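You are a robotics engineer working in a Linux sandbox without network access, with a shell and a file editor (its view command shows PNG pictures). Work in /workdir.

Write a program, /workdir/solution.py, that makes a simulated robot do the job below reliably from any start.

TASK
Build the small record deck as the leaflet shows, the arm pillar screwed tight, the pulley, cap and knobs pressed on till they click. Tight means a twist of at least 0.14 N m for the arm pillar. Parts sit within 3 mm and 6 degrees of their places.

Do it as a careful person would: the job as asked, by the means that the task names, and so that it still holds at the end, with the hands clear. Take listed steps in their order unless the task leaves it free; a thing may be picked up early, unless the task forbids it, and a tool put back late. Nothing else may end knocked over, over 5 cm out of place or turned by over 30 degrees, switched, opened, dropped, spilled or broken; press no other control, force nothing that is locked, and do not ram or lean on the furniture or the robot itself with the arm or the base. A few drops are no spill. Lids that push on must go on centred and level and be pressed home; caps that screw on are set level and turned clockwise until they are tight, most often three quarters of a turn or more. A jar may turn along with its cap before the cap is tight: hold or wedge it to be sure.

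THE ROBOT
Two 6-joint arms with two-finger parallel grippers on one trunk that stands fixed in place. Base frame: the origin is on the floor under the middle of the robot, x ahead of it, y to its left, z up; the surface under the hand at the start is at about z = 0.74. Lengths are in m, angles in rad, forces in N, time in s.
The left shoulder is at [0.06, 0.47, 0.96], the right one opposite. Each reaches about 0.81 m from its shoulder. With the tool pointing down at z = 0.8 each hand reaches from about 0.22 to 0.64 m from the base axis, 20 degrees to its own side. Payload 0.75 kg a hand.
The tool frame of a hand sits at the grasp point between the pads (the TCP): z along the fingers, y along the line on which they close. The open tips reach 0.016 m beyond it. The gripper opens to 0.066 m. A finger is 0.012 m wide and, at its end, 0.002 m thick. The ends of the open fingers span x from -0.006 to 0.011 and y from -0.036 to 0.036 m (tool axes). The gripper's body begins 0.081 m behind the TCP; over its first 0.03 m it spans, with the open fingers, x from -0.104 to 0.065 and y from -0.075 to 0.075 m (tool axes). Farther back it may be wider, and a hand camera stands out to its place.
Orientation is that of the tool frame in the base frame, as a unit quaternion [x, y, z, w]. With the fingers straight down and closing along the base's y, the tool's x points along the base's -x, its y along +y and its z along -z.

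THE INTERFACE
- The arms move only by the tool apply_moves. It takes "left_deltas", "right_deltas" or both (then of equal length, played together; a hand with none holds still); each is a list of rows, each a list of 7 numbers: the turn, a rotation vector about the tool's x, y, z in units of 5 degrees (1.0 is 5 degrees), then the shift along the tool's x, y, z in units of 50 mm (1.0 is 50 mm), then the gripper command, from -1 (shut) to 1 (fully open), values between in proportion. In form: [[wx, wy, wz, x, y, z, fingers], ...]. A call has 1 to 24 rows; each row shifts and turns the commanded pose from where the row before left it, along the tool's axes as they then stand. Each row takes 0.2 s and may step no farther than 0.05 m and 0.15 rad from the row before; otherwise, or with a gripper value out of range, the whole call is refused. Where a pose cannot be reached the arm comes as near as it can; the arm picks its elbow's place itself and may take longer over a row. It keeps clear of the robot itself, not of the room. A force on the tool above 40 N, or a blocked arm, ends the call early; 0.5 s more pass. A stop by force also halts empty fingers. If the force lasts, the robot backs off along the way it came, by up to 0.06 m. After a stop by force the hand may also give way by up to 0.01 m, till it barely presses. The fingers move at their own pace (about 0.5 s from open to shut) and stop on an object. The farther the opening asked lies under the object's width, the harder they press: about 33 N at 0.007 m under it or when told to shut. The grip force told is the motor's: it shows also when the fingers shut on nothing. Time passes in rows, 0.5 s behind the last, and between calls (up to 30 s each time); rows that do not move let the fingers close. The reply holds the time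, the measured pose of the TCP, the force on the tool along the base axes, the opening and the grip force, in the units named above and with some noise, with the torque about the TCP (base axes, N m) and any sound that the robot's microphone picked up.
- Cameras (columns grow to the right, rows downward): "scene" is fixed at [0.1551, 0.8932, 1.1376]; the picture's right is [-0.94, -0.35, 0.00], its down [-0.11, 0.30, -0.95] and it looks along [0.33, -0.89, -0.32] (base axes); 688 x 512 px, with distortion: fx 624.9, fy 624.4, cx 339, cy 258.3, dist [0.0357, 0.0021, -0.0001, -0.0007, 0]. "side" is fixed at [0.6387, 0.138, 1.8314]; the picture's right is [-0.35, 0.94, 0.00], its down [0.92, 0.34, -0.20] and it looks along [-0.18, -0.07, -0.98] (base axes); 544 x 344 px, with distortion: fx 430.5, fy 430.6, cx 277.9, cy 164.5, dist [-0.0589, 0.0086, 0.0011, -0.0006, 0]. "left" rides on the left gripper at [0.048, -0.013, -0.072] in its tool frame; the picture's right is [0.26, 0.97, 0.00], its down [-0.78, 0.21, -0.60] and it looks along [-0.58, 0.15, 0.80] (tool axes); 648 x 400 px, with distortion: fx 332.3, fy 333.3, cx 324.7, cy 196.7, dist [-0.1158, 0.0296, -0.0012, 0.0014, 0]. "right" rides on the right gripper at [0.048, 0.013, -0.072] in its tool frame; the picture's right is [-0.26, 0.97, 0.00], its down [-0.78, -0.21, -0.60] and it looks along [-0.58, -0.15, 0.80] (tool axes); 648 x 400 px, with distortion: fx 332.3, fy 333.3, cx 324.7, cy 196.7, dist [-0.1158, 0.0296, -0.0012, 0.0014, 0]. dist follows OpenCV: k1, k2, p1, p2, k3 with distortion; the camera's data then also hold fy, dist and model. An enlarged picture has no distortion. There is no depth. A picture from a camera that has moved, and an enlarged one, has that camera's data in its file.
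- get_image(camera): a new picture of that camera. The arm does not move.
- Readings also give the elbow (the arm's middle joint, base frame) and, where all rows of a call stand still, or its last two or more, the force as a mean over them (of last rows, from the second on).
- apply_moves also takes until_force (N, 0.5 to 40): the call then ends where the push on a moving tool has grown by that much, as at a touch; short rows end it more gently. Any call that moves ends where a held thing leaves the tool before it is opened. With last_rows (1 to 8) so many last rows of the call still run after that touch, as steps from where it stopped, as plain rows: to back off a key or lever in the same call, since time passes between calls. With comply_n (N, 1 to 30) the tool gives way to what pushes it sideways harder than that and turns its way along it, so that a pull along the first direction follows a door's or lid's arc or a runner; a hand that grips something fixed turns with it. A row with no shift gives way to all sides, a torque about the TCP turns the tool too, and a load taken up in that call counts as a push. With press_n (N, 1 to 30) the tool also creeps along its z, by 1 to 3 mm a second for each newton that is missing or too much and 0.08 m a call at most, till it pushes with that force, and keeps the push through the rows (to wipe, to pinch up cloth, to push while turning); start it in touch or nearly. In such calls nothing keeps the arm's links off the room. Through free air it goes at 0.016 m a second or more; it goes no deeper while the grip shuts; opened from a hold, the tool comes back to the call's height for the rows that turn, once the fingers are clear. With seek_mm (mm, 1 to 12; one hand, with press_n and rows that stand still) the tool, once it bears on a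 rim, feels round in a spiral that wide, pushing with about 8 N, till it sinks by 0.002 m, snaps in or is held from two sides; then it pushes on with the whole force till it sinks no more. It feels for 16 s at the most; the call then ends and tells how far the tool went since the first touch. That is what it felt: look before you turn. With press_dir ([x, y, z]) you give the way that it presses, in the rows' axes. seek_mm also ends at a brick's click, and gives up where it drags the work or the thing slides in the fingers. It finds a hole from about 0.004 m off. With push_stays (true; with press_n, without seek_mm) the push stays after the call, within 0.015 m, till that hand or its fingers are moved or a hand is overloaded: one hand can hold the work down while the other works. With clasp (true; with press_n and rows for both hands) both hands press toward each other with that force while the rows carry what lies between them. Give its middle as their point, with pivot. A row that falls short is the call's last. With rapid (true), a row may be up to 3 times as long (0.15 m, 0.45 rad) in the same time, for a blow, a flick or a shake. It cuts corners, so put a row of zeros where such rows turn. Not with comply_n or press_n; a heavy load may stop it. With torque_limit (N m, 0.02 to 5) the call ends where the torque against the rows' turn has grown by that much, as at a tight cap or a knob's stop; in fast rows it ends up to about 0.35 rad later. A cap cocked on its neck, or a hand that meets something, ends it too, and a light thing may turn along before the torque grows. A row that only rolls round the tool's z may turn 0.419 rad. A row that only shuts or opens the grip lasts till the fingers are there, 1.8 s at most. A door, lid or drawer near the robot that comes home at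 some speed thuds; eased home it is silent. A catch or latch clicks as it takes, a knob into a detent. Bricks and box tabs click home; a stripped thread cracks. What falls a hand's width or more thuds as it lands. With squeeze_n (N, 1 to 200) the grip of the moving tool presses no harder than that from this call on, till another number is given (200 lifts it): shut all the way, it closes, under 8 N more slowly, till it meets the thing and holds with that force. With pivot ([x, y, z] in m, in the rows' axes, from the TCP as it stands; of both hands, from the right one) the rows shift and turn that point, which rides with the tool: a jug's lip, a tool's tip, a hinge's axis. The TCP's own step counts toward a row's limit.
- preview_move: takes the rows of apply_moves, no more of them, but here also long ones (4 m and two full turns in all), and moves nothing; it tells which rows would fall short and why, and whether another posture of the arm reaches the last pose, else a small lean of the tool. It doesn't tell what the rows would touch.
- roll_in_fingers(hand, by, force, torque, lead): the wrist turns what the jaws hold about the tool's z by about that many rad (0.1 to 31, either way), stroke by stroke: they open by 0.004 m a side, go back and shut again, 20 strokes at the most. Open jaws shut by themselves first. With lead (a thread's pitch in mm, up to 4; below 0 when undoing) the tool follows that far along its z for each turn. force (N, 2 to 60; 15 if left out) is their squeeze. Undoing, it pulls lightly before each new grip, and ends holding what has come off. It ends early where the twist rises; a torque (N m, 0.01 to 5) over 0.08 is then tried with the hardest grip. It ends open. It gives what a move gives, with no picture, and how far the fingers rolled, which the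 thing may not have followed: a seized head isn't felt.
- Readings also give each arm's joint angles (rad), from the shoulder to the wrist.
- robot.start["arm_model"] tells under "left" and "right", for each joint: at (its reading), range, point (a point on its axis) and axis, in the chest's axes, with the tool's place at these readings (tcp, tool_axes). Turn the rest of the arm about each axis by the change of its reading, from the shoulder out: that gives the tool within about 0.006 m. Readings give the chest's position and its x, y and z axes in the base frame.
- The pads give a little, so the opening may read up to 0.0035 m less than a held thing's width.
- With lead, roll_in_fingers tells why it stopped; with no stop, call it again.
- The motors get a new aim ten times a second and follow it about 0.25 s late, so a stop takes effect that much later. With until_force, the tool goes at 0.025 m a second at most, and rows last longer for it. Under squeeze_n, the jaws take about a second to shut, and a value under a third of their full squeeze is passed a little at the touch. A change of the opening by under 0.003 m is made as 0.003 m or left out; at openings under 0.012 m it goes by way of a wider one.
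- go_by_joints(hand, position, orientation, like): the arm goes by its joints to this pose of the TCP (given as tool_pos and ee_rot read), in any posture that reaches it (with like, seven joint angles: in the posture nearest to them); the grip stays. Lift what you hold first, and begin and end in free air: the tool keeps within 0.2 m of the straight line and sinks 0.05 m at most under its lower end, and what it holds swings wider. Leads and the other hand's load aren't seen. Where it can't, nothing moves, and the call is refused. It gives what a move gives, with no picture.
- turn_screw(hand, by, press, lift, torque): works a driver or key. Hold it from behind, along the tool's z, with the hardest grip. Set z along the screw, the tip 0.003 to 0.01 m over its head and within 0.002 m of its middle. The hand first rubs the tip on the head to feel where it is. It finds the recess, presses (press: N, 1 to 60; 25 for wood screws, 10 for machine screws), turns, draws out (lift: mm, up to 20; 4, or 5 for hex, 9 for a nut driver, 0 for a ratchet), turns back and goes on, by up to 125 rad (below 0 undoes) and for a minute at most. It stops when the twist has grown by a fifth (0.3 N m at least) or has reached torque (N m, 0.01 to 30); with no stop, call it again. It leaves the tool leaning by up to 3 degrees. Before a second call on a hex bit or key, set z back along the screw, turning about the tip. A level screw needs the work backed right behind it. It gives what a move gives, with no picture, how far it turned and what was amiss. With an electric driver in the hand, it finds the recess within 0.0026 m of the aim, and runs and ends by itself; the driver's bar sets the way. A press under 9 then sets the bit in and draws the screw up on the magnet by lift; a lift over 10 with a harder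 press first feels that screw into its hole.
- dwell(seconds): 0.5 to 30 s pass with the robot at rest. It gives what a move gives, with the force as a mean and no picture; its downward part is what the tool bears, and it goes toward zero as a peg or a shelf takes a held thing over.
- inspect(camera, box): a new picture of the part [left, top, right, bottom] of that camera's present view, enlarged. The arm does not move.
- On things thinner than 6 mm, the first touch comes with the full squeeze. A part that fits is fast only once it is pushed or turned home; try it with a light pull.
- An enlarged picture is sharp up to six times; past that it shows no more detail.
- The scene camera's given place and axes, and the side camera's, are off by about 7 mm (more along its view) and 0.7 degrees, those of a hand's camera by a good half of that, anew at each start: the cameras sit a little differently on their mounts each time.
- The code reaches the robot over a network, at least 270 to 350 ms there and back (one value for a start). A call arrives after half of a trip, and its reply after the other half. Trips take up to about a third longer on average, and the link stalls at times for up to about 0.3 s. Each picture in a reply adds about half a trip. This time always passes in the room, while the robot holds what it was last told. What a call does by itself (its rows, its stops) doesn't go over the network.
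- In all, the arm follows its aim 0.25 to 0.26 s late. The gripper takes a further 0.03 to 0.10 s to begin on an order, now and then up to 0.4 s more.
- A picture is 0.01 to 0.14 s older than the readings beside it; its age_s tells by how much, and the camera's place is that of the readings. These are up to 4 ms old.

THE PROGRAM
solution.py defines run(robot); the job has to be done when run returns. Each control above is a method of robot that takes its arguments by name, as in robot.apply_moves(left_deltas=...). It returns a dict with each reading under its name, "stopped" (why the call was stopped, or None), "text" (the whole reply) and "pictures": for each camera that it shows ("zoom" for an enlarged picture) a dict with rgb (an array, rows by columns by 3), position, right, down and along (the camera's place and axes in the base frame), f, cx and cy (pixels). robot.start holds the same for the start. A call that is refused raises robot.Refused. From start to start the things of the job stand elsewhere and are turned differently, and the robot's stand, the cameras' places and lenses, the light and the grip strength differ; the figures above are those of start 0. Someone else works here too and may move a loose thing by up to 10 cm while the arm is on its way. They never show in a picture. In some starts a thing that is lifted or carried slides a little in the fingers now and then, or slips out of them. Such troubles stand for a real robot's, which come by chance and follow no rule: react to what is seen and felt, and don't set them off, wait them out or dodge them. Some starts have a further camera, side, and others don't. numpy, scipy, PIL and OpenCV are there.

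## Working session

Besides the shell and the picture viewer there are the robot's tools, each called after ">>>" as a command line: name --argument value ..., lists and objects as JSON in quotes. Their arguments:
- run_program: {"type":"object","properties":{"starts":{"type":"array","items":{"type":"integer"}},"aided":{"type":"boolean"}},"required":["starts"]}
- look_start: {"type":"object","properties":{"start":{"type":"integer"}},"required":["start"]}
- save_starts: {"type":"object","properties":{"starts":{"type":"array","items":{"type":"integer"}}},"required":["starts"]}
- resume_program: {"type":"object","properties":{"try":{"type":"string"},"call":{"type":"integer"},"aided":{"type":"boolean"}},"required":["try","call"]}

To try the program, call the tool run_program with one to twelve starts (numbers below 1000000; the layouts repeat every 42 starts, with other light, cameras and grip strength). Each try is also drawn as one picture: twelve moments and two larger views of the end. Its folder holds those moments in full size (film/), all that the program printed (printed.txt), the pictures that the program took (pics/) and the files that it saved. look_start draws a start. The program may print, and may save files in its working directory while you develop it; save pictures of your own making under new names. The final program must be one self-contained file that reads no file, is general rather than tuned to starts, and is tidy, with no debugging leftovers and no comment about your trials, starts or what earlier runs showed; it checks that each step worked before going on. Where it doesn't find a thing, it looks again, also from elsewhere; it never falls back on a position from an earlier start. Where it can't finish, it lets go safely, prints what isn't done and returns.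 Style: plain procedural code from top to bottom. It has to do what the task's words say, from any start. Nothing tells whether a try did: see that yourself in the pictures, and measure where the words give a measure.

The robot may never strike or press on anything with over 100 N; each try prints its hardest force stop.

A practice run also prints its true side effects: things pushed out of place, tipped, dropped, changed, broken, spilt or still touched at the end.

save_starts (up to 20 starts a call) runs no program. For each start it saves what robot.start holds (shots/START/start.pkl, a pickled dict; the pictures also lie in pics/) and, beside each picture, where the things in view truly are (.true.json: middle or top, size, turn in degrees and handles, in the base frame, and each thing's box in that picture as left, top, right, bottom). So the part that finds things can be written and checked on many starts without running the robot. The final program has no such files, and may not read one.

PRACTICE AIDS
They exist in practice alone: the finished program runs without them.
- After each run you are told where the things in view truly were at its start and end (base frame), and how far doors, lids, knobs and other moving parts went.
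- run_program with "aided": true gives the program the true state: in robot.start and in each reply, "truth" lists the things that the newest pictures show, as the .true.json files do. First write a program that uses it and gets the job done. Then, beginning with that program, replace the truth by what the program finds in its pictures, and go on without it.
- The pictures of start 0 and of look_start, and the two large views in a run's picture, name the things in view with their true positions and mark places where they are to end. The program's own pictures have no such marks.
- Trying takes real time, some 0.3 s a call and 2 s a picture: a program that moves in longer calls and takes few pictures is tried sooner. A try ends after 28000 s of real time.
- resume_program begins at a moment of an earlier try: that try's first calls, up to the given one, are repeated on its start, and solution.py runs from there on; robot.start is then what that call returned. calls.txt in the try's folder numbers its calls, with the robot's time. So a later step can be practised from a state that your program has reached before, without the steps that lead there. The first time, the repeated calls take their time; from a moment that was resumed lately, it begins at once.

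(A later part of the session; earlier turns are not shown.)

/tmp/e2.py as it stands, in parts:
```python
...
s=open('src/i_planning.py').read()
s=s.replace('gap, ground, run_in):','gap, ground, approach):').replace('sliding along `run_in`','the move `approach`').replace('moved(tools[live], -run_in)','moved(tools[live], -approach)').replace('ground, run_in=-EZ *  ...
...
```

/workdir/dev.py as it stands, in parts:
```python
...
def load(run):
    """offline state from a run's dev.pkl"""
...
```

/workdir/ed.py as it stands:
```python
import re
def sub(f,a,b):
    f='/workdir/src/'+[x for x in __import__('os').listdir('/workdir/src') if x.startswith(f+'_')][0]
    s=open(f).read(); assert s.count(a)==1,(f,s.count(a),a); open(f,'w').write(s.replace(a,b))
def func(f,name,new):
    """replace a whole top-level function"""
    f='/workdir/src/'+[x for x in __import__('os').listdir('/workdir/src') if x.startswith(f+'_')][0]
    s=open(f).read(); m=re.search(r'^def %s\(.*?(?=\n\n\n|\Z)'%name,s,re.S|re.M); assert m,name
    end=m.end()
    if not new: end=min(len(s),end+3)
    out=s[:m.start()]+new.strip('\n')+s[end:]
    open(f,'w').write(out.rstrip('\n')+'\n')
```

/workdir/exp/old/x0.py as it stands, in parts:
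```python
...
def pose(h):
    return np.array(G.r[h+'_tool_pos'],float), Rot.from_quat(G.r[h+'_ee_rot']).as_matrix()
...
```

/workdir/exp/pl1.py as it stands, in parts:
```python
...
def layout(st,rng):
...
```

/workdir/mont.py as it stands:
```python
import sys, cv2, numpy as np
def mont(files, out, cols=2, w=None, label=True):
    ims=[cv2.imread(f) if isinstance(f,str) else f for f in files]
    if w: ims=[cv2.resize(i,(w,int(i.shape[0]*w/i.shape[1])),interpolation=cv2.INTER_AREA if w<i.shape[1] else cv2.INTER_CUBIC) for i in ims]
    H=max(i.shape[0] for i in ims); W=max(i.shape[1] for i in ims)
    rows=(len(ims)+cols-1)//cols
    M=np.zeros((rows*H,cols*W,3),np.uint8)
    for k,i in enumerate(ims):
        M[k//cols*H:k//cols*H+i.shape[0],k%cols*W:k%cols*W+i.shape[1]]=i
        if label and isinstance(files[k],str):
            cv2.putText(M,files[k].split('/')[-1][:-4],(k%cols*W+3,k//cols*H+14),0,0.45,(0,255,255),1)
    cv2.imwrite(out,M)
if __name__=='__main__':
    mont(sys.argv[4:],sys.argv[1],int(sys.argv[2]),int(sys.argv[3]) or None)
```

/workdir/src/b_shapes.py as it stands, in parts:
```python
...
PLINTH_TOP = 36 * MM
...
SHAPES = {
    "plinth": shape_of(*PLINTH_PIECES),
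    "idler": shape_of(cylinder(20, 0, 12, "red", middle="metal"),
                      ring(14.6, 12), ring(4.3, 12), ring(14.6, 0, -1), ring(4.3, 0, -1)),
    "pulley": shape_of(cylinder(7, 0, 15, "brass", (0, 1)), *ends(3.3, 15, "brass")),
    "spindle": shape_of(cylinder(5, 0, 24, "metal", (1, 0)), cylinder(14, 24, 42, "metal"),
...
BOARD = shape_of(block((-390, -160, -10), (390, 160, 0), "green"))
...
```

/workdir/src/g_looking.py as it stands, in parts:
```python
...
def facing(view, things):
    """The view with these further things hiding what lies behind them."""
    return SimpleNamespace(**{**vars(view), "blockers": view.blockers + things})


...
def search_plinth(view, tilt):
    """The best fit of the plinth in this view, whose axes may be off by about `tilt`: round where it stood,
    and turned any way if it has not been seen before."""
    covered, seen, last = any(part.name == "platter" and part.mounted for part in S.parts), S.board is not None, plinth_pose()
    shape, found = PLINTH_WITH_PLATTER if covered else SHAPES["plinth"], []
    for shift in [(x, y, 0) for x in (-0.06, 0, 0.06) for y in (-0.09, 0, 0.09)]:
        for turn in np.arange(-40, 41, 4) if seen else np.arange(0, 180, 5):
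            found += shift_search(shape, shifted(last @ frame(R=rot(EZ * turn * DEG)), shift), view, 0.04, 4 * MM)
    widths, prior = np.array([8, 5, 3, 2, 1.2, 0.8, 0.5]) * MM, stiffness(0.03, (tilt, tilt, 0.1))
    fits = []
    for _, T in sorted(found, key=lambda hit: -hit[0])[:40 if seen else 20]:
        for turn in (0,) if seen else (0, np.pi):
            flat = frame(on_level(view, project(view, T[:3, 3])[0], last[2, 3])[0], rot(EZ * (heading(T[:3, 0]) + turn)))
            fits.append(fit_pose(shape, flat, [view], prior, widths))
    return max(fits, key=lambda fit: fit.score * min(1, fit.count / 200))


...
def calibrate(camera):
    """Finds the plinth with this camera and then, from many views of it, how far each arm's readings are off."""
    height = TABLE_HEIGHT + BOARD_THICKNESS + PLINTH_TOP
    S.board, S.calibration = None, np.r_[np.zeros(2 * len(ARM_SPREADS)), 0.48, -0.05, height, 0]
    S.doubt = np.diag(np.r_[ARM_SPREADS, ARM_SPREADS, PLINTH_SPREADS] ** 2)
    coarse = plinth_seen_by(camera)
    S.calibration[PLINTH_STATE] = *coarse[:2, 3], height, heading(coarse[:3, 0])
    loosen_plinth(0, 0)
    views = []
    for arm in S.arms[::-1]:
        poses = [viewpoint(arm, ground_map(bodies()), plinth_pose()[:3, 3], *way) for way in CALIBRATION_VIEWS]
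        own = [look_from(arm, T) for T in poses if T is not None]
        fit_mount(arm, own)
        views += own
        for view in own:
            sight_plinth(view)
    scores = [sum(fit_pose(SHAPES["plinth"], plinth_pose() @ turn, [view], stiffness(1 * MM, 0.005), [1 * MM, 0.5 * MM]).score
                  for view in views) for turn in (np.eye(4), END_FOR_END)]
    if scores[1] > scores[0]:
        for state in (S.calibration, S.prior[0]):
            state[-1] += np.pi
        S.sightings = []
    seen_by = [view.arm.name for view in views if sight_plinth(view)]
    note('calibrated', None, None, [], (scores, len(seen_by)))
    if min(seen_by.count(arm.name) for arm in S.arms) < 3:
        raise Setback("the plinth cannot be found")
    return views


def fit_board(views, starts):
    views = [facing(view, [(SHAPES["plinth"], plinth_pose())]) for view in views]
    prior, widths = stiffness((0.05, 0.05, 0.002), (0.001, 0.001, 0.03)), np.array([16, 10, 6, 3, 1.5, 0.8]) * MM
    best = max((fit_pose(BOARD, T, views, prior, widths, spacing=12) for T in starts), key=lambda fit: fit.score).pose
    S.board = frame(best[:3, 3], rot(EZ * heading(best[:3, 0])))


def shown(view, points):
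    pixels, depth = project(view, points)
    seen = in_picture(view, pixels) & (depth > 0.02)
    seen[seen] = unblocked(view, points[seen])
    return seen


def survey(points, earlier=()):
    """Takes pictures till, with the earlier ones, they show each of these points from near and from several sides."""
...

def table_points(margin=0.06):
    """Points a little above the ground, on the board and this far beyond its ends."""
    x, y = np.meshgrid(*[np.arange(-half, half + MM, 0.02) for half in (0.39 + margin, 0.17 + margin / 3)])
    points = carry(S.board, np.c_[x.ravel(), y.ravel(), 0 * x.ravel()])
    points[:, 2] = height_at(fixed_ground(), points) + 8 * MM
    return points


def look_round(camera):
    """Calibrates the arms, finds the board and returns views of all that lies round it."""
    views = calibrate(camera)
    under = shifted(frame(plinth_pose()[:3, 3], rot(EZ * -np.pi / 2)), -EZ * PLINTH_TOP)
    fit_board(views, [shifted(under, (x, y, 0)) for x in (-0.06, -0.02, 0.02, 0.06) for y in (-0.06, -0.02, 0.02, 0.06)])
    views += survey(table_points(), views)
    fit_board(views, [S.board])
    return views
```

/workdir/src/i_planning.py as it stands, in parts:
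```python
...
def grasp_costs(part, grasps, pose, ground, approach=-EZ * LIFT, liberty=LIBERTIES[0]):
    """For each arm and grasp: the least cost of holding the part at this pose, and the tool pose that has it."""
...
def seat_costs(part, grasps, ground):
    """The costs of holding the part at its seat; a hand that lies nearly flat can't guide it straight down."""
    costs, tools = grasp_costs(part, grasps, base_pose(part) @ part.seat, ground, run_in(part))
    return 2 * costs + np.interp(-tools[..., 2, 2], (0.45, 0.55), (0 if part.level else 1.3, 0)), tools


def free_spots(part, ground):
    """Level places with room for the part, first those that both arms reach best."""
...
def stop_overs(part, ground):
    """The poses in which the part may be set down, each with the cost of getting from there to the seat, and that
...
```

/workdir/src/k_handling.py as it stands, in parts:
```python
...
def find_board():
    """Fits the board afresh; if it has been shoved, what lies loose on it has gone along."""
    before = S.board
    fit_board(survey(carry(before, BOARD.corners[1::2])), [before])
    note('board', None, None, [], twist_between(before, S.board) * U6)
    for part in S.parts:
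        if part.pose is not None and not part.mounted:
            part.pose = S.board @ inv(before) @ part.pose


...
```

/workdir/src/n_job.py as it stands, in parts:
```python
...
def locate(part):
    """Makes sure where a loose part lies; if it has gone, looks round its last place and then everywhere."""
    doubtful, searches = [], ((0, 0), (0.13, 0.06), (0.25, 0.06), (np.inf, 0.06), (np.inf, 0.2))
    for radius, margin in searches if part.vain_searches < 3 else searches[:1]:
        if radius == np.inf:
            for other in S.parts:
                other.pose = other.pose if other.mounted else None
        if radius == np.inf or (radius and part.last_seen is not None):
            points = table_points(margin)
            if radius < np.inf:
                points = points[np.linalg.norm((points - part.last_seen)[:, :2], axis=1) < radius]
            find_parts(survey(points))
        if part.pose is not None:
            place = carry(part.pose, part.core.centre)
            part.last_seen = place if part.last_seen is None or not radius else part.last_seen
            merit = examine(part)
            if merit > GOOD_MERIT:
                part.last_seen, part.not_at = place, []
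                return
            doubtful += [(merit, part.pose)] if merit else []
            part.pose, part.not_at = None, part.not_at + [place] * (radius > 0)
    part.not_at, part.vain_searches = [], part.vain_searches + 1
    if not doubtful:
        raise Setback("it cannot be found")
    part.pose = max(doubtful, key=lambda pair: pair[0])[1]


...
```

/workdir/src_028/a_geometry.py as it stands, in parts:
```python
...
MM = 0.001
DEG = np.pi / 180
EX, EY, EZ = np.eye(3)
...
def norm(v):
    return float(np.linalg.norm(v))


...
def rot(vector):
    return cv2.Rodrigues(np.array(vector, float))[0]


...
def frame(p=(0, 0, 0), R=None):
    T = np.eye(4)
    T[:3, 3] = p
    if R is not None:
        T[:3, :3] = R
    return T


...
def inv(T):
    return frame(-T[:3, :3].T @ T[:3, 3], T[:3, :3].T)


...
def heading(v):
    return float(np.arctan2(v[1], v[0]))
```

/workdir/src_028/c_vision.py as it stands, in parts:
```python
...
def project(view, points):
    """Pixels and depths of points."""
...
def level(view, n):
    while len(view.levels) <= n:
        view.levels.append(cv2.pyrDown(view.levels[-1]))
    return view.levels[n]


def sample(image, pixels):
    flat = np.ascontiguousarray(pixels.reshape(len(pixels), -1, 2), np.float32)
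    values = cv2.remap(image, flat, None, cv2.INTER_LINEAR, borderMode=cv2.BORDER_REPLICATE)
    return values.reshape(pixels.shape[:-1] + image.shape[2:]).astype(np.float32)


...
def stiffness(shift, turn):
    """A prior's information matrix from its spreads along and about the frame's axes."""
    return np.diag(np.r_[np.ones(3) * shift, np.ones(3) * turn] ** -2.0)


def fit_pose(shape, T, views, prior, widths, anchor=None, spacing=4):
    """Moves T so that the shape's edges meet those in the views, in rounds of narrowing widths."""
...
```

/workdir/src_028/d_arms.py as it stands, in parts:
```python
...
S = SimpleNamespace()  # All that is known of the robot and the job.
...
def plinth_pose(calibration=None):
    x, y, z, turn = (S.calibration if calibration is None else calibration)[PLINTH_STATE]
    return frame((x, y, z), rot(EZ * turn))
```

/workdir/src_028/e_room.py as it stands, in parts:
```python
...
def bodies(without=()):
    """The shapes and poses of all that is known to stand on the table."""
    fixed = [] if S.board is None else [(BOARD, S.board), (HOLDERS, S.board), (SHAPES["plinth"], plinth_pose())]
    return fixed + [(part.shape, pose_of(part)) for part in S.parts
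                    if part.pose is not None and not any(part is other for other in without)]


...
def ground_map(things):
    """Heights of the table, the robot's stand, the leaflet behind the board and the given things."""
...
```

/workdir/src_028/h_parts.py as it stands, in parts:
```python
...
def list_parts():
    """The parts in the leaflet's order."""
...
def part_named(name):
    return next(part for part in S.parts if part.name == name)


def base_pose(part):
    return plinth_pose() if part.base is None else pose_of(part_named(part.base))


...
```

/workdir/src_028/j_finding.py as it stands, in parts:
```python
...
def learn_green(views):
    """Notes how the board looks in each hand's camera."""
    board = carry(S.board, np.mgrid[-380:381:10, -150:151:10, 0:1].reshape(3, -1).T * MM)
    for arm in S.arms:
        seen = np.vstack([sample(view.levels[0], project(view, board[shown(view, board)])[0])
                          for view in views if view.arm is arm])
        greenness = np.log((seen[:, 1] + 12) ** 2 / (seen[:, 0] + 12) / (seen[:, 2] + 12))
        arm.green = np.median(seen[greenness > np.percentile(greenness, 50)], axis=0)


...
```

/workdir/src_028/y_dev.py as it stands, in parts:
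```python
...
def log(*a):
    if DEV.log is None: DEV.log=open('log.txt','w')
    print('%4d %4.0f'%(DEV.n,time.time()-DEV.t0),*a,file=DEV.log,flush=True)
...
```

View /workdir/tmp/m.png

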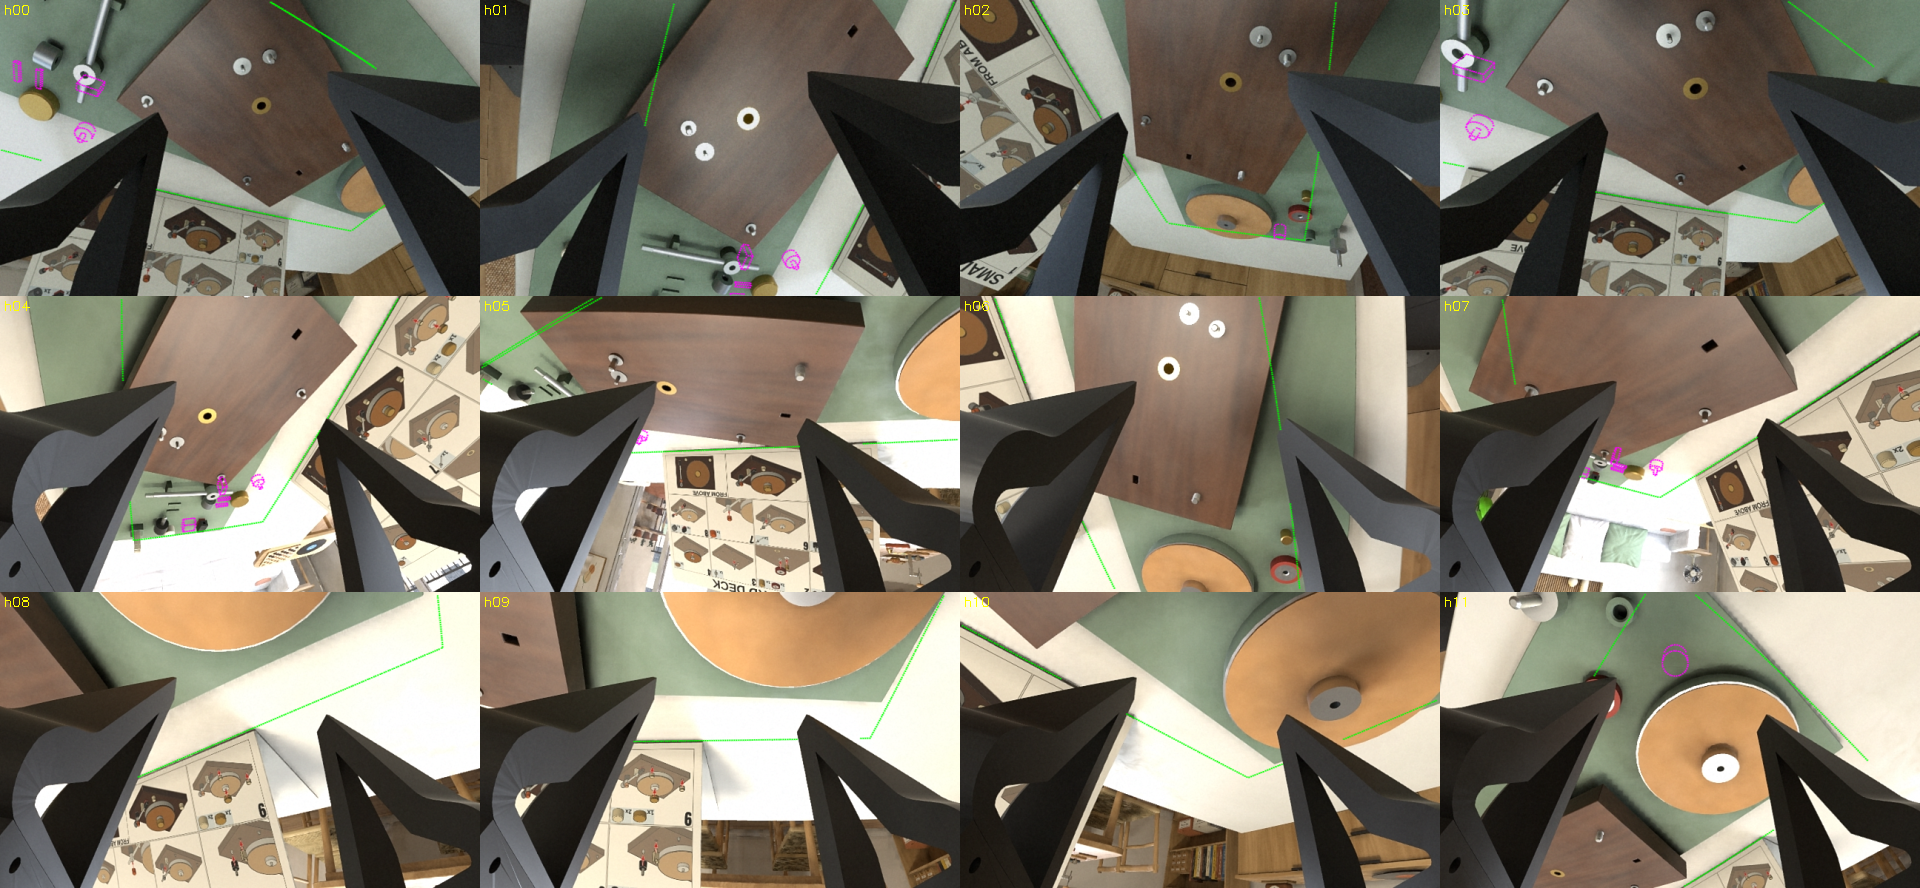

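>>> save_starts --starts '[24,25,26,27,28,29,30,31]'

```text
shots/24: start.pkl, pics/000_scene.true.json, pics/000_right.true.json, pics/000_left.true.json, pics/000_side.true.json
shots/25: start.pkl, pics/000_scene.true.json, pics/000_right.true.json, pics/000_left.true.json, pics/000_side.true.json
shots/26: start.pkl, pics/000_scene.true.json, pics/000_right.true.json, pics/000_left.true.json, pics/000_side.true.json
shots/27: start.pkl, pics/000_scene.true.json, pics/000_right.true.json, pics/000_left.true.json, pics/000_side.true.json
shots/28: start.pkl, pics/000_scene.true.json, pics/000_right.true.json, pics/000_left.true.json, pics/000_side.true.json
shots/29: start.pkl, pics/000_scene.true.json, pics/000_right.true.json, pics/000_left.true.json, pics/000_side.true.json
shots/30: start.pkl, pics/000_scene.true.json, pics/000_right.true.json, pics/000_left.true.json, pics/000_side.true.json
shots/31: start.pkl, pics/000_scene.true.json, pics/000_right.true.json, pics/000_left.true.json, pics/000_side.true.json
```

```bash
cd /workdir && cat > exp/lay.py <<'E'
import json,glob,sys
for st in sys.argv[1:]:
    th={}
    for f in glob.glob(f'/workdir/shots/{st}/pics/*.true.json'):
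        for t in json.load(open(f))['things']: th[(t['name'],tuple(t['centre']))]=t
    print(st,' '.join('%s(%d,%d,%d|%d)'%(t['name'].split()[-1][:5],*[round(c*1000) for c in t['centre'][:2]],round(t['centre'][2]*1000)-750,t['yaw']) for t in sorted(th.values(),key=lambda t:(t['name'].split()[-1] not in('board','plinth'),t['name'].split()[-1]))))
E
python3 exp/lay.py 24 25 26 27 28 29 30 31; python3 mont.py tmp/m.png 4 480 $(for s in 24 25 26 27 28 29 30 31; do ls shots/$s/pics/*scene.png; done)
```

```text
24 board(521,-76,6|-91) plint(464,-34,26|-168) arm(554,-272,20|-91) cap(648,-316,7|-25) count(571,-334,12|95) heads(519,-413,10|39) knob(366,-229,8|-129) knob(380,-404,8|144) pilla(666,-361,13|-117) platt(557,254,17|110) pulle(416,122,7|-91) rest(468,-410,26|-91) spind(380,337,25|134) weigh(603,-398,8|-162) wheel(359,188,3|163)
25 board(515,11,6|-95) plint(548,15,26|67) arm(537,-186,20|-95) cap(375,-289,7|29) count(576,-232,12|169) heads(576,-325,10|-11) knob(507,-337,8|-69) knob(382,-213,8|140) pilla(491,-291,13|-103) platt(587,295,17|-96) pulle(449,221,7|179) rest(442,-318,26|-95) spind(388,335,35|-49) weigh(644,-242,8|-90) wheel(456,278,6|-26)
26 board(525,-90,6|-90) plint(548,-43,26|-162) arm(563,-285,20|-90) cap(473,-330,7|-69) count(580,-358,12|79) heads(578,-406,10|-2) knob(377,-214,8|130) knob(437,-377,8|106) pilla(508,-389,13|30) platt(626,232,17|90) pulle(357,-150,-3|13) rest(480,-425,26|-90) spind(459,375,4|0) weigh(378,-401,8|127) wheel(369,345,-4|-110)
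27 board(475,-90,6|-90) plint(492,-76,26|104) arm(513,-285,20|-90) cap(320,-325,7|-48) count(390,-315,12|-78) heads(402,-366,10|66) knob(300,-78,1|79) knob(316,-395,8|64) pilla(627,-368,13|168) platt(521,227,17|-2) pulle(329,-129,7|-46) rest(430,-425,26|-90) spind(363,187,35|44) weigh(560,-354,8|16) wheel(359,336,-4|101)
28 board(470,56,6|-91) plint(509,93,26|171) arm(504,-140,20|-91) cap(569,-181,7|119) count(604,-275,12|60) heads(504,-180,10|68) knob(391,-128,8|53) knob(403,-194,8|-98) pilla(352,-194,13|-2) platt(517,368,17|29) pulle(331,184,7|-60) rest(418,-278,26|-91) spind(329,388,35|-93) weigh(342,-270,8|-6) wheel(366,319,6|-91)
29 board(475,10,6|-90) plint(465,10,26|-90) arm(513,-185,20|-90) cap(316,-271,7|-71) count(325,-320,12|9) heads(399,-274,10|40) knob(303,-50,2|-50) knob(625,-320,8|68) pilla(501,-295,13|-88) platt(515,275,17|-90) pulle(321,49,7|-1) rest(430,-325,26|-90) spind(356,250,35|-56) weigh(570,-325,8|-90) wheel(431,428,-4|-65)
30 board(425,-90,6|-90) plint(439,-80,26|86) arm(463,-285,20|-90) cap(476,-332,7|-119) count(304,-423,12|122) heads(578,-372,10|117) knob(233,-63,-2|-48) knob(339,-379,8|69) pilla(451,-421,13|-19) platt(454,269,17|81) pulle(551,102,7|80) rest(380,-425,26|-90) spind(341,134,35|101) weigh(323,-300,8|-173) wheel(277,342,-4|175)
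31 board(463,-97,6|-88) plint(499,-104,26|-179) arm(508,-291,20|-88) cap(370,-315,7|-48) count(629,-358,12|-107) heads(392,-375,10|74) knob(614,-255,8|30) knob(366,-433,8|-115) pilla(444,-371,13|-17) platt(525,138,17|60) pulle(316,-28,7|179) rest(430,-434,26|-88) spind(357,326,25|-59) weigh(569,-429,8|-88) wheel(321,153,6|74)
```

View /workdir/tmp/m.png

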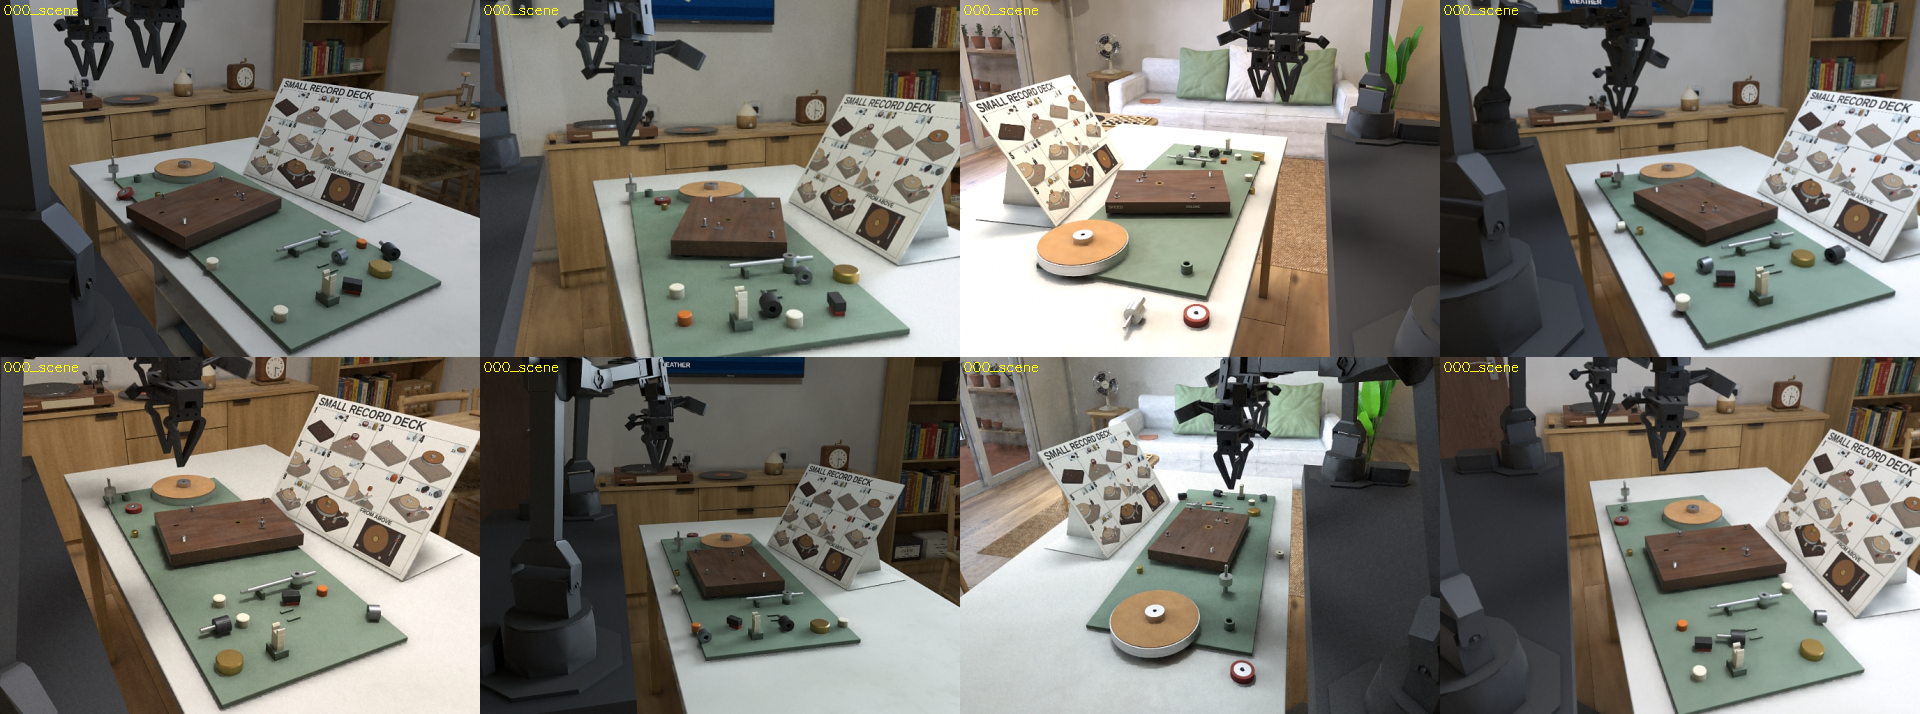

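```bash
cd /workdir && cat exp/pl1.py; python3 - <<'E'
from ed import *
sub('g','''    for shift in [(x, y, 0) for x in (-0.06, 0, 0.06) for y in (-0.09, 0, 0.09)]:''','''    for shift in [(x, y, 0) for x in (-0.07, 0, 0.07) for y in (-0.135, -0.045, 0.045, 0.135)]:''')
sub('g','0.48, -0.05, height, 0]','0.49, -0.02, height, 0]')
func('g','fit_board','''def green_patch(views):
    """Roughly where the board lies: the pose in which its outline takes in most green ground and least else."""
    step, height = 6 * MM, plinth_pose()[2, 3] - PLINTH_TOP
    points = np.moveaxis(np.mgrid[0.15:0.9:step, -0.75:0.75:step, height:1], 0, -1)[:, :, 0]
    sums, counts = np.zeros((2,) + points.shape[:2])
    for view in views:
        seen = np.linalg.norm(points - view.pose[:3, 3], axis=2) < 0.6
        seen[seen] = shown(view, points[seen])
        sums[seen] += greenness(sample(level(view, 1), project(view, points[seen])[0] / 2))
        counts[seen] += 1
    tints = sums[counts > 0] / counts[counts > 0]
    chart = np.sign(sums - counts * np.percentile(tints, (40, 95)).mean()).astype(np.float32)
    offsets, options = np.moveaxis(np.mgrid[-50:51, -75:76, 0:1], 0, -1)[:, :, 0] * step, []
    for turn in np.arange(-110, -69, 1.5) * DEG:
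        inside = (np.abs(offsets @ rot(EZ * turn))[..., :2] < BOARD.corners.max(0)[:2]).all(2)
        scores = cv2.filter2D(chart, -1, inside.astype(np.float32), borderType=cv2.BORDER_CONSTANT)
        options.append((scores.max(), frame(points.reshape(-1, 3)[scores.argmax()], rot(EZ * turn))))
    return max(options, key=lambda option: option[0])[1]


def fit_board(views, before=None):
    """Fits the board's edges near where it was before, or else round the green patch."""
    views = [facing(view, [(SHAPES["plinth"], plinth_pose())]) for view in views]
    prior, widths = stiffness((0.05, 0.05, 0.002), (0.001, 0.001, 0.1)), np.array([10, 6, 3, 1.5, 0.8]) * MM
    best = fit_pose(BOARD, green_patch(views) if before is None else before, views, prior, widths, spacing=12).pose
    S.board = frame(best[:3, 3], rot(EZ * heading(best[:3, 0])))
''')
sub('g','''def green_patch(views):''','''def greenness(colours):
    return np.log((colours[:, 1] + 12) ** 2 / (colours[:, 0] + 12) / (colours[:, 2] + 12))


def green_patch(views):''')
sub('j','''        greenness = np.log((seen[:, 1] + 12) ** 2 / (seen[:, 0] + 12) / (seen[:, 2] + 12))
        arm.green = np.median(seen[greenness > np.percentile(greenness, 50)], axis=0)''','''        arm.green = np.median(seen[greenness(seen) > np.median(greenness(seen))], axis=0)''')
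func('g','look_round','''def look_round(camera):
    """Calibrates the arms, finds the board and returns views of all that lies round it."""
    views = calibrate(camera)
    fit_board(views)
    views += survey(table_points(), views)
    fit_board(views)
    return views
''')
sub('k','BOARD.corners[1::2])), [before])','BOARD.corners[1::2])), before)')
sub('g','def table_points(margin=0.06):','def table_points(margin=0.08):')
sub('n','(np.inf, 0.06), (np.inf, 0.2))','(np.inf, 0.08), (np.inf, 0.2))')
E
cat > exp/bd2.py <<'E'
from dev import *
import glob,time
for path in sorted(glob.glob('/workdir/runs/02[2-9]_*/dev.pkl')):
    run=path.split('/')[-2]
    try: d,views=load(run)
    except Exception as e: print(run,e); continue
    th={}
    try:
      for c in pickle.load(open(f'/workdir/runs/{run}/calls.pkl','rb'))[:80]:
        for t in c[2].get('truth') or []: th.setdefault(t['name'],t)
      B=[t for t in th.values() if 'board' in t['name']][0]; P=th['deck plinth']
    except Exception: continue
    off=plinth_pose()[:2,3]-P['centre'][:2]; out=run
    for vs in (views[:14],views):
        t0=time.time(); g=green_patch([facing(view, [(SHAPES["plinth"], plinth_pose())]) for view in vs]); t0=time.time()-t0; fit_board(vs)
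        for T in (g,S.board): out+=' | %5.1f %5.1f %4.1f'%(*((T[:2,3]-off-B['centre'][:2])*1000),heading(T[:3,0])/DEG-B['yaw'])
    print(out,'%.1fs'%t0,'old',((S.board[:3,3]-d['board'][:3,3])*1000).round(1),flush=True)
E
./py exp/bd2.py
```

```text
from dev import *
def layout(st,rng):
    th={}
    for f in glob.glob(f'/workdir/shots/{st}/pics/*.true.json'):
        for t in json.load(open(f))['things']: th[(t['name'],tuple(t['centre']))]=t
    th=list(th.values()); B=[t for t in th if 'board' in t['name']][0]; P=[t for t in th if t['name']=='deck plinth'][0]
    S.board=frame(np.r_[B['centre'][:2],0.75],rot(EZ*B['yaw']*DEG)); S.calibration=S.calibration*0
    S.calibration[PLINTH_STATE]=*P['centre'][:2],0.75+PLINTH_TOP,P['yaw']*DEG
    for p in S.parts: p.pose=None; p.mounted=False
    for t in th:
        n=NAMES.get(t['name'])
        if n in(None,'plinth'): continue
        p=[p for p in S.parts if p.name==n and p.pose is None][0]; T=true_pose(t)
        if t['tilt']:
            c=carry(inv(S.board),t['centre'])
            if t['tilt']>60 and n=='pillar': R=rot(EZ*rng.uniform(0,6.3))@rot(EX*t['tilt']*DEG)
            else:
                out=S.board[:3,:3]@(EX*np.sign(c[0]) if abs(c[0])-.39>abs(c[1])-.16 else EY*np.sign(c[1])); R=rot(np.cross(EZ,out)*t['tilt']*DEG)@T[:3,:3]
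            T=frame(t['centre']-R@p.middle,R)
        p.pose=T
if __name__=='__main__':
    load('012_start2'); t0=time.time(); S.parts=list_parts()
    for st in map(int,sys.argv[1:]):
        layout(st,np.random.default_rng(st)); out=[]; t0=time.time()
        for p in S.parts:
            s=''
            for k in range(6):
                if p.pose is None: s+='?'; break
                m=plan_pick(p)
                if m is None:
                    g=ground_map(bodies([p])); s+='FAIL'+('-seat' if not np.isfinite(seat_costs(p,p.grasps,g)[0]).any() else ''); break
                s+='%s%d'%(m.arm.name[0].upper(),round(angle_between(p.grasps.poses[m.grasp][:3,2],-EZ)/DEG))+('(%.1f)'%m.own_cost if m.own_cost>0.6 else '')
                a=m.arm; a.held=p; a.grasp=inv(p.grasps.poses[m.grasp]); a.gap=m.width; p.pose=None
                r=plan_place(a,m.places); a.held=None
                if r is None: s+='NOPLACE'; break
                if r[1]: break
                p.pose=r[0]@a.grasp
            p.pose=inv(plinth_pose())@base_pose(p)@p.seat; p.mounted=True
            out.append(p.name[:3]+':'+s)
        print(st,'%ds'%(time.time()-t0),*out,flush=True)
022_start0 |   3.1  -3.4 -1.5 |   0.5  -0.7 -1.5 |  -2.9  -3.4 -1.5 |   0.6  -0.3 -1.3 0.5s old [ 0.  0. -0.]
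022_start17 |   4.0  -4.0 -0.5 |   2.1  -1.4 -0.3 |  -2.0  -4.0 -0.5 |   0.6   0.4 -0.1 0.4s old [-0.  0.  0.]
022_start2 |   1.3   7.5  1.0 |   1.8   0.6  0.6 |   1.3   1.5  1.0 |   0.6   0.7  0.8 0.4s old [-0.  0.  0.]
022_start4 |   2.1  -5.6  0.5 |   2.2  -1.3  0.9 |   2.1   0.4  0.5 |   1.5   0.4  1.1 0.4s old [ 0. -0. -0.]
022_start8 |   3.2   1.3 -0.5 |   2.6  -0.3  0.1 |   3.2  -4.7 -0.5 |   2.5   0.6 -0.0 0.4s old [-0.  0.  0.]
025_start1 |   1.1 -12.0 -0.5 |   2.8  -1.2  0.7 |   1.1  -0.0  1.0 |   2.1  -0.4  0.7 0.4s old [-0.   0.   0.1]
025_start10 |  -4.9  -0.4  1.0 |  -0.8  -0.1  0.3 |  -4.9  -0.4  1.0 |  -0.1  -0.5  0.4 0.4s old [-0. -0.  0.]
025_start11 |  -1.2  -3.4 -0.5 |   0.6  -3.5  0.7 |  -1.2  -3.4  1.0 |   0.5  -0.1  0.6 0.4s old [-0. -0.  0.]
025_start12 |   0.0  -3.8  1.0 |   0.5   0.1  0.6 |   0.0   2.2  1.0 |   0.7   0.1  0.6 0.4s old [-0. -0.  0.]
025_start5 |   6.0 -119.0  1.0 |   3.0 -118.2  0.8 |   0.0   1.0  1.0 |   1.4   1.6  0.8 0.4s old [ 0. -0. -0.]
025_start6 |   1.2   1.7 -0.5 |   2.4  -0.1  0.3 |   1.2   1.7 -0.5 |   2.3   0.9  0.0 0.4s old [0.4 0.2 0. ]
025_start7 |   2.6   2.0 -0.5 |   1.0  -0.7 -0.2 |  -3.4   2.0 -0.5 |   0.9   0.4 -0.2 0.4s old [-0.  0.  0.]
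025_start9 |   0.4  -1.7  1.0 |   3.6  -1.2 -0.2 |   0.4  -1.7 -0.5 |   1.3   0.4 -0.2 0.4s old [-0.4  0.2  0.4]
026_start12 |  -0.2  -4.5  1.0 |   0.5  -1.1  0.6 |  -0.2   1.5  1.0 |   0.5  -0.6  0.7 0.4s old [-0. -0.  0.]
026_start13 |   1.9  -0.0 -0.5 |  -0.3  -1.4 -0.0 |  -4.1  -0.0 -0.5 |   0.2   0.2 -0.0 0.4s old [ 0. -0. -0.]
026_start3 |  -0.0   1.0 -0.5 |   1.7   1.0 -0.3 |  -0.0   1.0 -0.5 |   1.2   1.0 -0.4 0.4s old [ 0. -0. -0.]
026_start7 |   2.4   1.3 -0.5 |   0.9  -1.1 -0.2 |  -3.6   1.3 -0.5 |   0.7   0.1 -0.2 0.4s old [-0.  0.  0.]
028_start10 |  -5.0  -0.2  1.0 |  -0.7  -0.5  0.4 |  -5.0  -0.2  1.0 |   0.3  -0.4  0.5 0.4s old [-0.   0.  -0.1]
028_start13 |   1.7   0.0 -0.5 |  -0.0  -2.0  0.0 |   1.7   0.0 -0.5 |  -0.2   0.7  0.2 0.4s old [ 0.1 -0.   0. ]
028_start14 |  -1.0 -128.0 -0.5 |   0.8 -129.5 -0.1 |  -1.0  -2.0 -0.5 |   1.3   1.5 -0.5 0.4s old [-0. -0. -0.]
028_start15 |   3.0   0.2 -0.5 |   0.4   0.6 -0.1 |  -3.0   0.2 -0.5 |   0.4  -0.0 -0.1 0.4s old [-0. -0.  0.]
028_start16 |   3.5 -144.6 -0.5 |   2.2 -143.9 -0.3 |  -2.5  -0.6 -0.5 |   0.9  -0.3 -0.1 0.4s old [-0.1 -0.   0.1]
028_start18 |  -0.6  -5.0 -1.5 |   0.5  -2.0 -0.5 |  -0.6   1.0  0.0 |   0.3  -1.0 -0.2 0.4s old [ 0.  -0.  -0.1]
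028_start19 |   4.1  -0.4 -0.5 |   2.2  -1.9 -0.6 |  -1.9  -0.4 -0.5 |   1.0   0.6 -0.5 0.5s old [ 0. -0. -0.]
029_start10 |  -4.0  -0.0  1.0 |  -0.2   0.6  0.2 |  -4.0  -0.0  1.0 |   0.5   0.1  0.5 0.4s old [-0. -0.  0.]
029_start13 |  -2.1  -1.4 -0.5 |   1.1  -2.7 -0.1 |  -2.1  -1.4 -0.5 |   0.7   0.0  0.1 0.4s old [0. 0. 0.]
029_start20 |   4.5 -141.0  1.0 |   3.1 -141.1  0.5 |  -1.5   3.0  1.0 |   1.8   0.9  0.4 0.4s old [-0. -0.  0.]
029_start21 |   0.7  -6.1 -0.5 |   2.1  -1.9 -0.5 |   0.7  -0.1 -0.5 |   1.2   0.6 -0.1 0.4s old [-0.1  0.   0.1]
029_start22 |  -1.5   0.1 -0.5 |  -0.8   0.4 -0.6 |  -1.5   0.1 -0.5 |  -0.4   0.6 -0.5 0.5s old [-0.1  0.   0. ]
029_start23 |  -2.9 -34.6 -0.5 |   0.3  -1.7 -0.3 |  -2.9  -4.6 -0.5 |   0.0  -0.1 -0.1 0.5s old [-0.  0.  0.]
029_start24 |   0.2 -81.1  0.5 |   0.3 -80.9 -0.0 |   0.2  -3.1 -1.0 |   0.5  -0.2 -0.5 0.4s old [-0.  0. -0.]
029_start25 | -12.6 -147.3  0.0 | -11.9 -146.9 -0.2 |  -0.6   2.7  0.0 |   0.9   0.4 -0.2 0.4s old [-82.1   4.5   1.7]
```

```bash
cd /workdir && python3 - <<'E'
from ed import *
sub('g','''borderType=cv2.BORDER_CONSTANT)
        options''','''borderType=cv2.BORDER_CONSTANT)
        scores -= 1000 * np.linalg.norm(points - plinth_pose()[:3, 3], axis=2)
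        options''')
sub('g','''takes in most green ground and least else."""''','''takes in most green ground and least else,
    and as far as that leaves it open, nearest to the plinth."""''')
sub('g','''    fit_board(views)
    views += survey(table_points(), views)
    fit_board(views)
''','''    for _ in range(2):
        fit_board(views)
        views += survey(table_points(), views)
    fit_board(views)
''')
E
./py exp/bd2.py | grep -E 'start(5|14|16|20|24|25|23) '; ./py exp/pl1.py 24 25 26 27 28 29 30 31
```

```text
025_start5 |   6.0 -119.0  1.0 |   3.0 -118.2  0.8 |   0.0   1.0  1.0 |   1.4   1.6  0.8 0.4s old [ 0. -0. -0.]
028_start14 |  -1.0  -2.0 -0.5 |   1.1   0.1 -0.2 |  -1.0  -2.0 -0.5 |   1.3   1.5 -0.5 0.5s old [-0. -0. -0.]
028_start16 |   3.5  -6.6 -0.5 |   2.9   0.7 -0.3 |  -2.5  -0.6 -0.5 |   0.9  -0.3 -0.1 0.5s old [-0.1 -0.   0.1]
029_start20 |   4.5 -135.0  1.0 |   3.0 -131.8  0.5 |  -1.5   3.0  1.0 |   1.8   0.9  0.4 0.5s old [-0. -0.  0.]
029_start23 |  -2.9  -4.6 -0.5 |   0.2  -0.5 -0.2 |  -2.9  -4.6 -0.5 |   0.0  -0.1 -0.1 0.5s old [-0.  0.  0.]
029_start24 |   0.2 -63.1  0.5 |   0.7 -63.0  0.0 |   0.2  -3.1 -1.0 |   0.5  -0.2 -0.5 0.4s old [-0.  0. -0.]
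029_start25 | -12.6 -141.3  0.0 | -11.8 -145.3 -0.2 |  -0.6   2.7  0.0 |   0.9   0.4 -0.2 0.4s old [-82.1   4.5   1.7]
24 18s pul:L38 idl:L45 spi:L32 pla:L25 res:R0 pil:R102R48 arm:R10 cap:R10 hea:R0 cou:R90 wei:R10 kno:R0L18 kno:R10
25 51s pul:L32 idl:L25 spi:L32 pla:L32 res:FAIL pil:R54L10 arm:R10L25 cap:R0L10 hea:R10L38 cou:R90L78 wei:R25 kno:R18 kno:FAIL-seat
26 33s pul:R48(0.7) idl:L0R32 spi:L45 pla:L48 res:R0 pil:R45 arm:R10 cap:R0 hea:R18 cou:R90 wei:R32 kno:R10L42 kno:R18
27 16s pul:R0 idl:L48 spi:R45 pla:L45 res:R38 pil:R54 arm:R10 cap:R10 hea:R0L38 cou:R90 wei:R0 kno:R90R38 kno:R25
28 27s pul:L32 idl:L38 spi:L10 pla:L10 res:R45 pil:R90R38 arm:R10L0 cap:R18 hea:R0L0 cou:R78 wei:R45 kno:L32 kno:R0L10
29 4s pul:L10 idl:L10 spi:L10 pla:L10 res:R0 pil:R42 arm:R10 cap:R10 hea:R0 cou:R102 wei:R25 kno:L10 kno:R10
30 24s pul:L45 idl:L38 spi:R32 pla:L32 res:R25 pil:R54 arm:R10 cap:R10 hea:R10L32 cou:R78 wei:R0 kno:R180R155R42 kno:R18
31 11s pul:R18 idl:R32 spi:L48 pla:L48 res:R0 pil:R54 arm:R0 cap:R0 hea:R0 cou:R78 wei:R10 kno:R38 kno:R10
```

```bash
cd /workdir && cat > exp/p25.py <<'E'
from dev import *
sys.path.insert(0,'/workdir/exp')
src=open('/workdir/exp/pl1.py').read().split("if __name__")[0]; exec(src)
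load('012_start2'); S.parts=list_parts(); layout(25,np.random.default_rng(25))
for p in S.parts[:4]: p.pose=inv(plinth_pose())@base_pose(p)@p.seat; p.mounted=True
p=part_named('rest'); ground=ground_map(bodies([p]))
tilt=lambda T: np.degrees(np.arccos(-T[...,2,2]))
G=p.grasps
lab=lambda g:'%s%+d'%('xy'[int(G.widths[g]<0.015)], round(np.degrees(np.arctan2(G.poses[g][0,2]+G.poses[g][1,2],-G.poses[g][2,2]))))
show=lambda c:[ 'LR'[n]+':'+' '.join(sorted({lab(g) for g in np.flatnonzero(np.isfinite(c[n]))})) for n in (0,1)]
c,t=seat_costs(p,p.grasps,ground); print('seat',show(c))
c,t=grasp_costs(p,p.grasps,p.pose,ground); print('pick',show(c))
places,ahead=stop_overs(p,ground); print('ahead',show(ahead)); print(np.array(free_spots(p,ground)))
print('put',show(np.min([q.costs for q in places],0)))
E
./py exp/p25.py
```

```text
seat ['L:x+25 x+32 x+38 x+42 x-25 x-32 x-38 x-42', 'R:']
pick ['L:', 'R:x+0 x+10 x+18 x+25 x+32 x+38 x+42 x+45 x+48 x+54 x-10 x-18 x-25 x-32 x-38 x-42 x-45 x-48 x-54 y+0 y+10 y+18 y+25 y+32 y+38 y+42 y+45 y+48 y+54 y+65 y-10 y-18 y-25 y-32 y-38 y-42 y-45 y-48 y-54']
ahead ['L:x+25 x+32 x+38 x+42 x-25 x-32 x-38 x-42', 'R:']
[[ 0.396  0.004  0.75 ]
 [ 0.404  0.06   0.75 ]
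 [ 0.42   0.108  0.75 ]
 [ 0.38  -0.108  0.75 ]
 [ 0.524  0.284  0.75 ]
 [ 0.428 -0.14   0.75 ]
 [ 0.54   0.332  0.75 ]
 [ 0.468 -0.22   0.75 ]]
put ['L:x+90 x-90 y+102 y+115 y+126 y+132 y+135 y+138 y+142 y+148 y+38 y+42 y+45 y+48 y+54 y+65 y+78 y+90 y-102 y-115 y-126 y-132 y-135 y-138 y-142 y-32 y-38 y-42 y-45 y-48 y-54 y-65 y-78 y-90', 'R:x+90 x-90 y+102 y+115 y+126 y+132 y+135 y+138 y+142 y+148 y+38 y+42 y+45 y+48 y+54 y+65 y+78 y+90 y-102 y-115 y-126 y-132 y-135 y-138 y-142 y-32 y-38 y-42 y-45 y-48 y-54 y-65 y-78 y-90']
```

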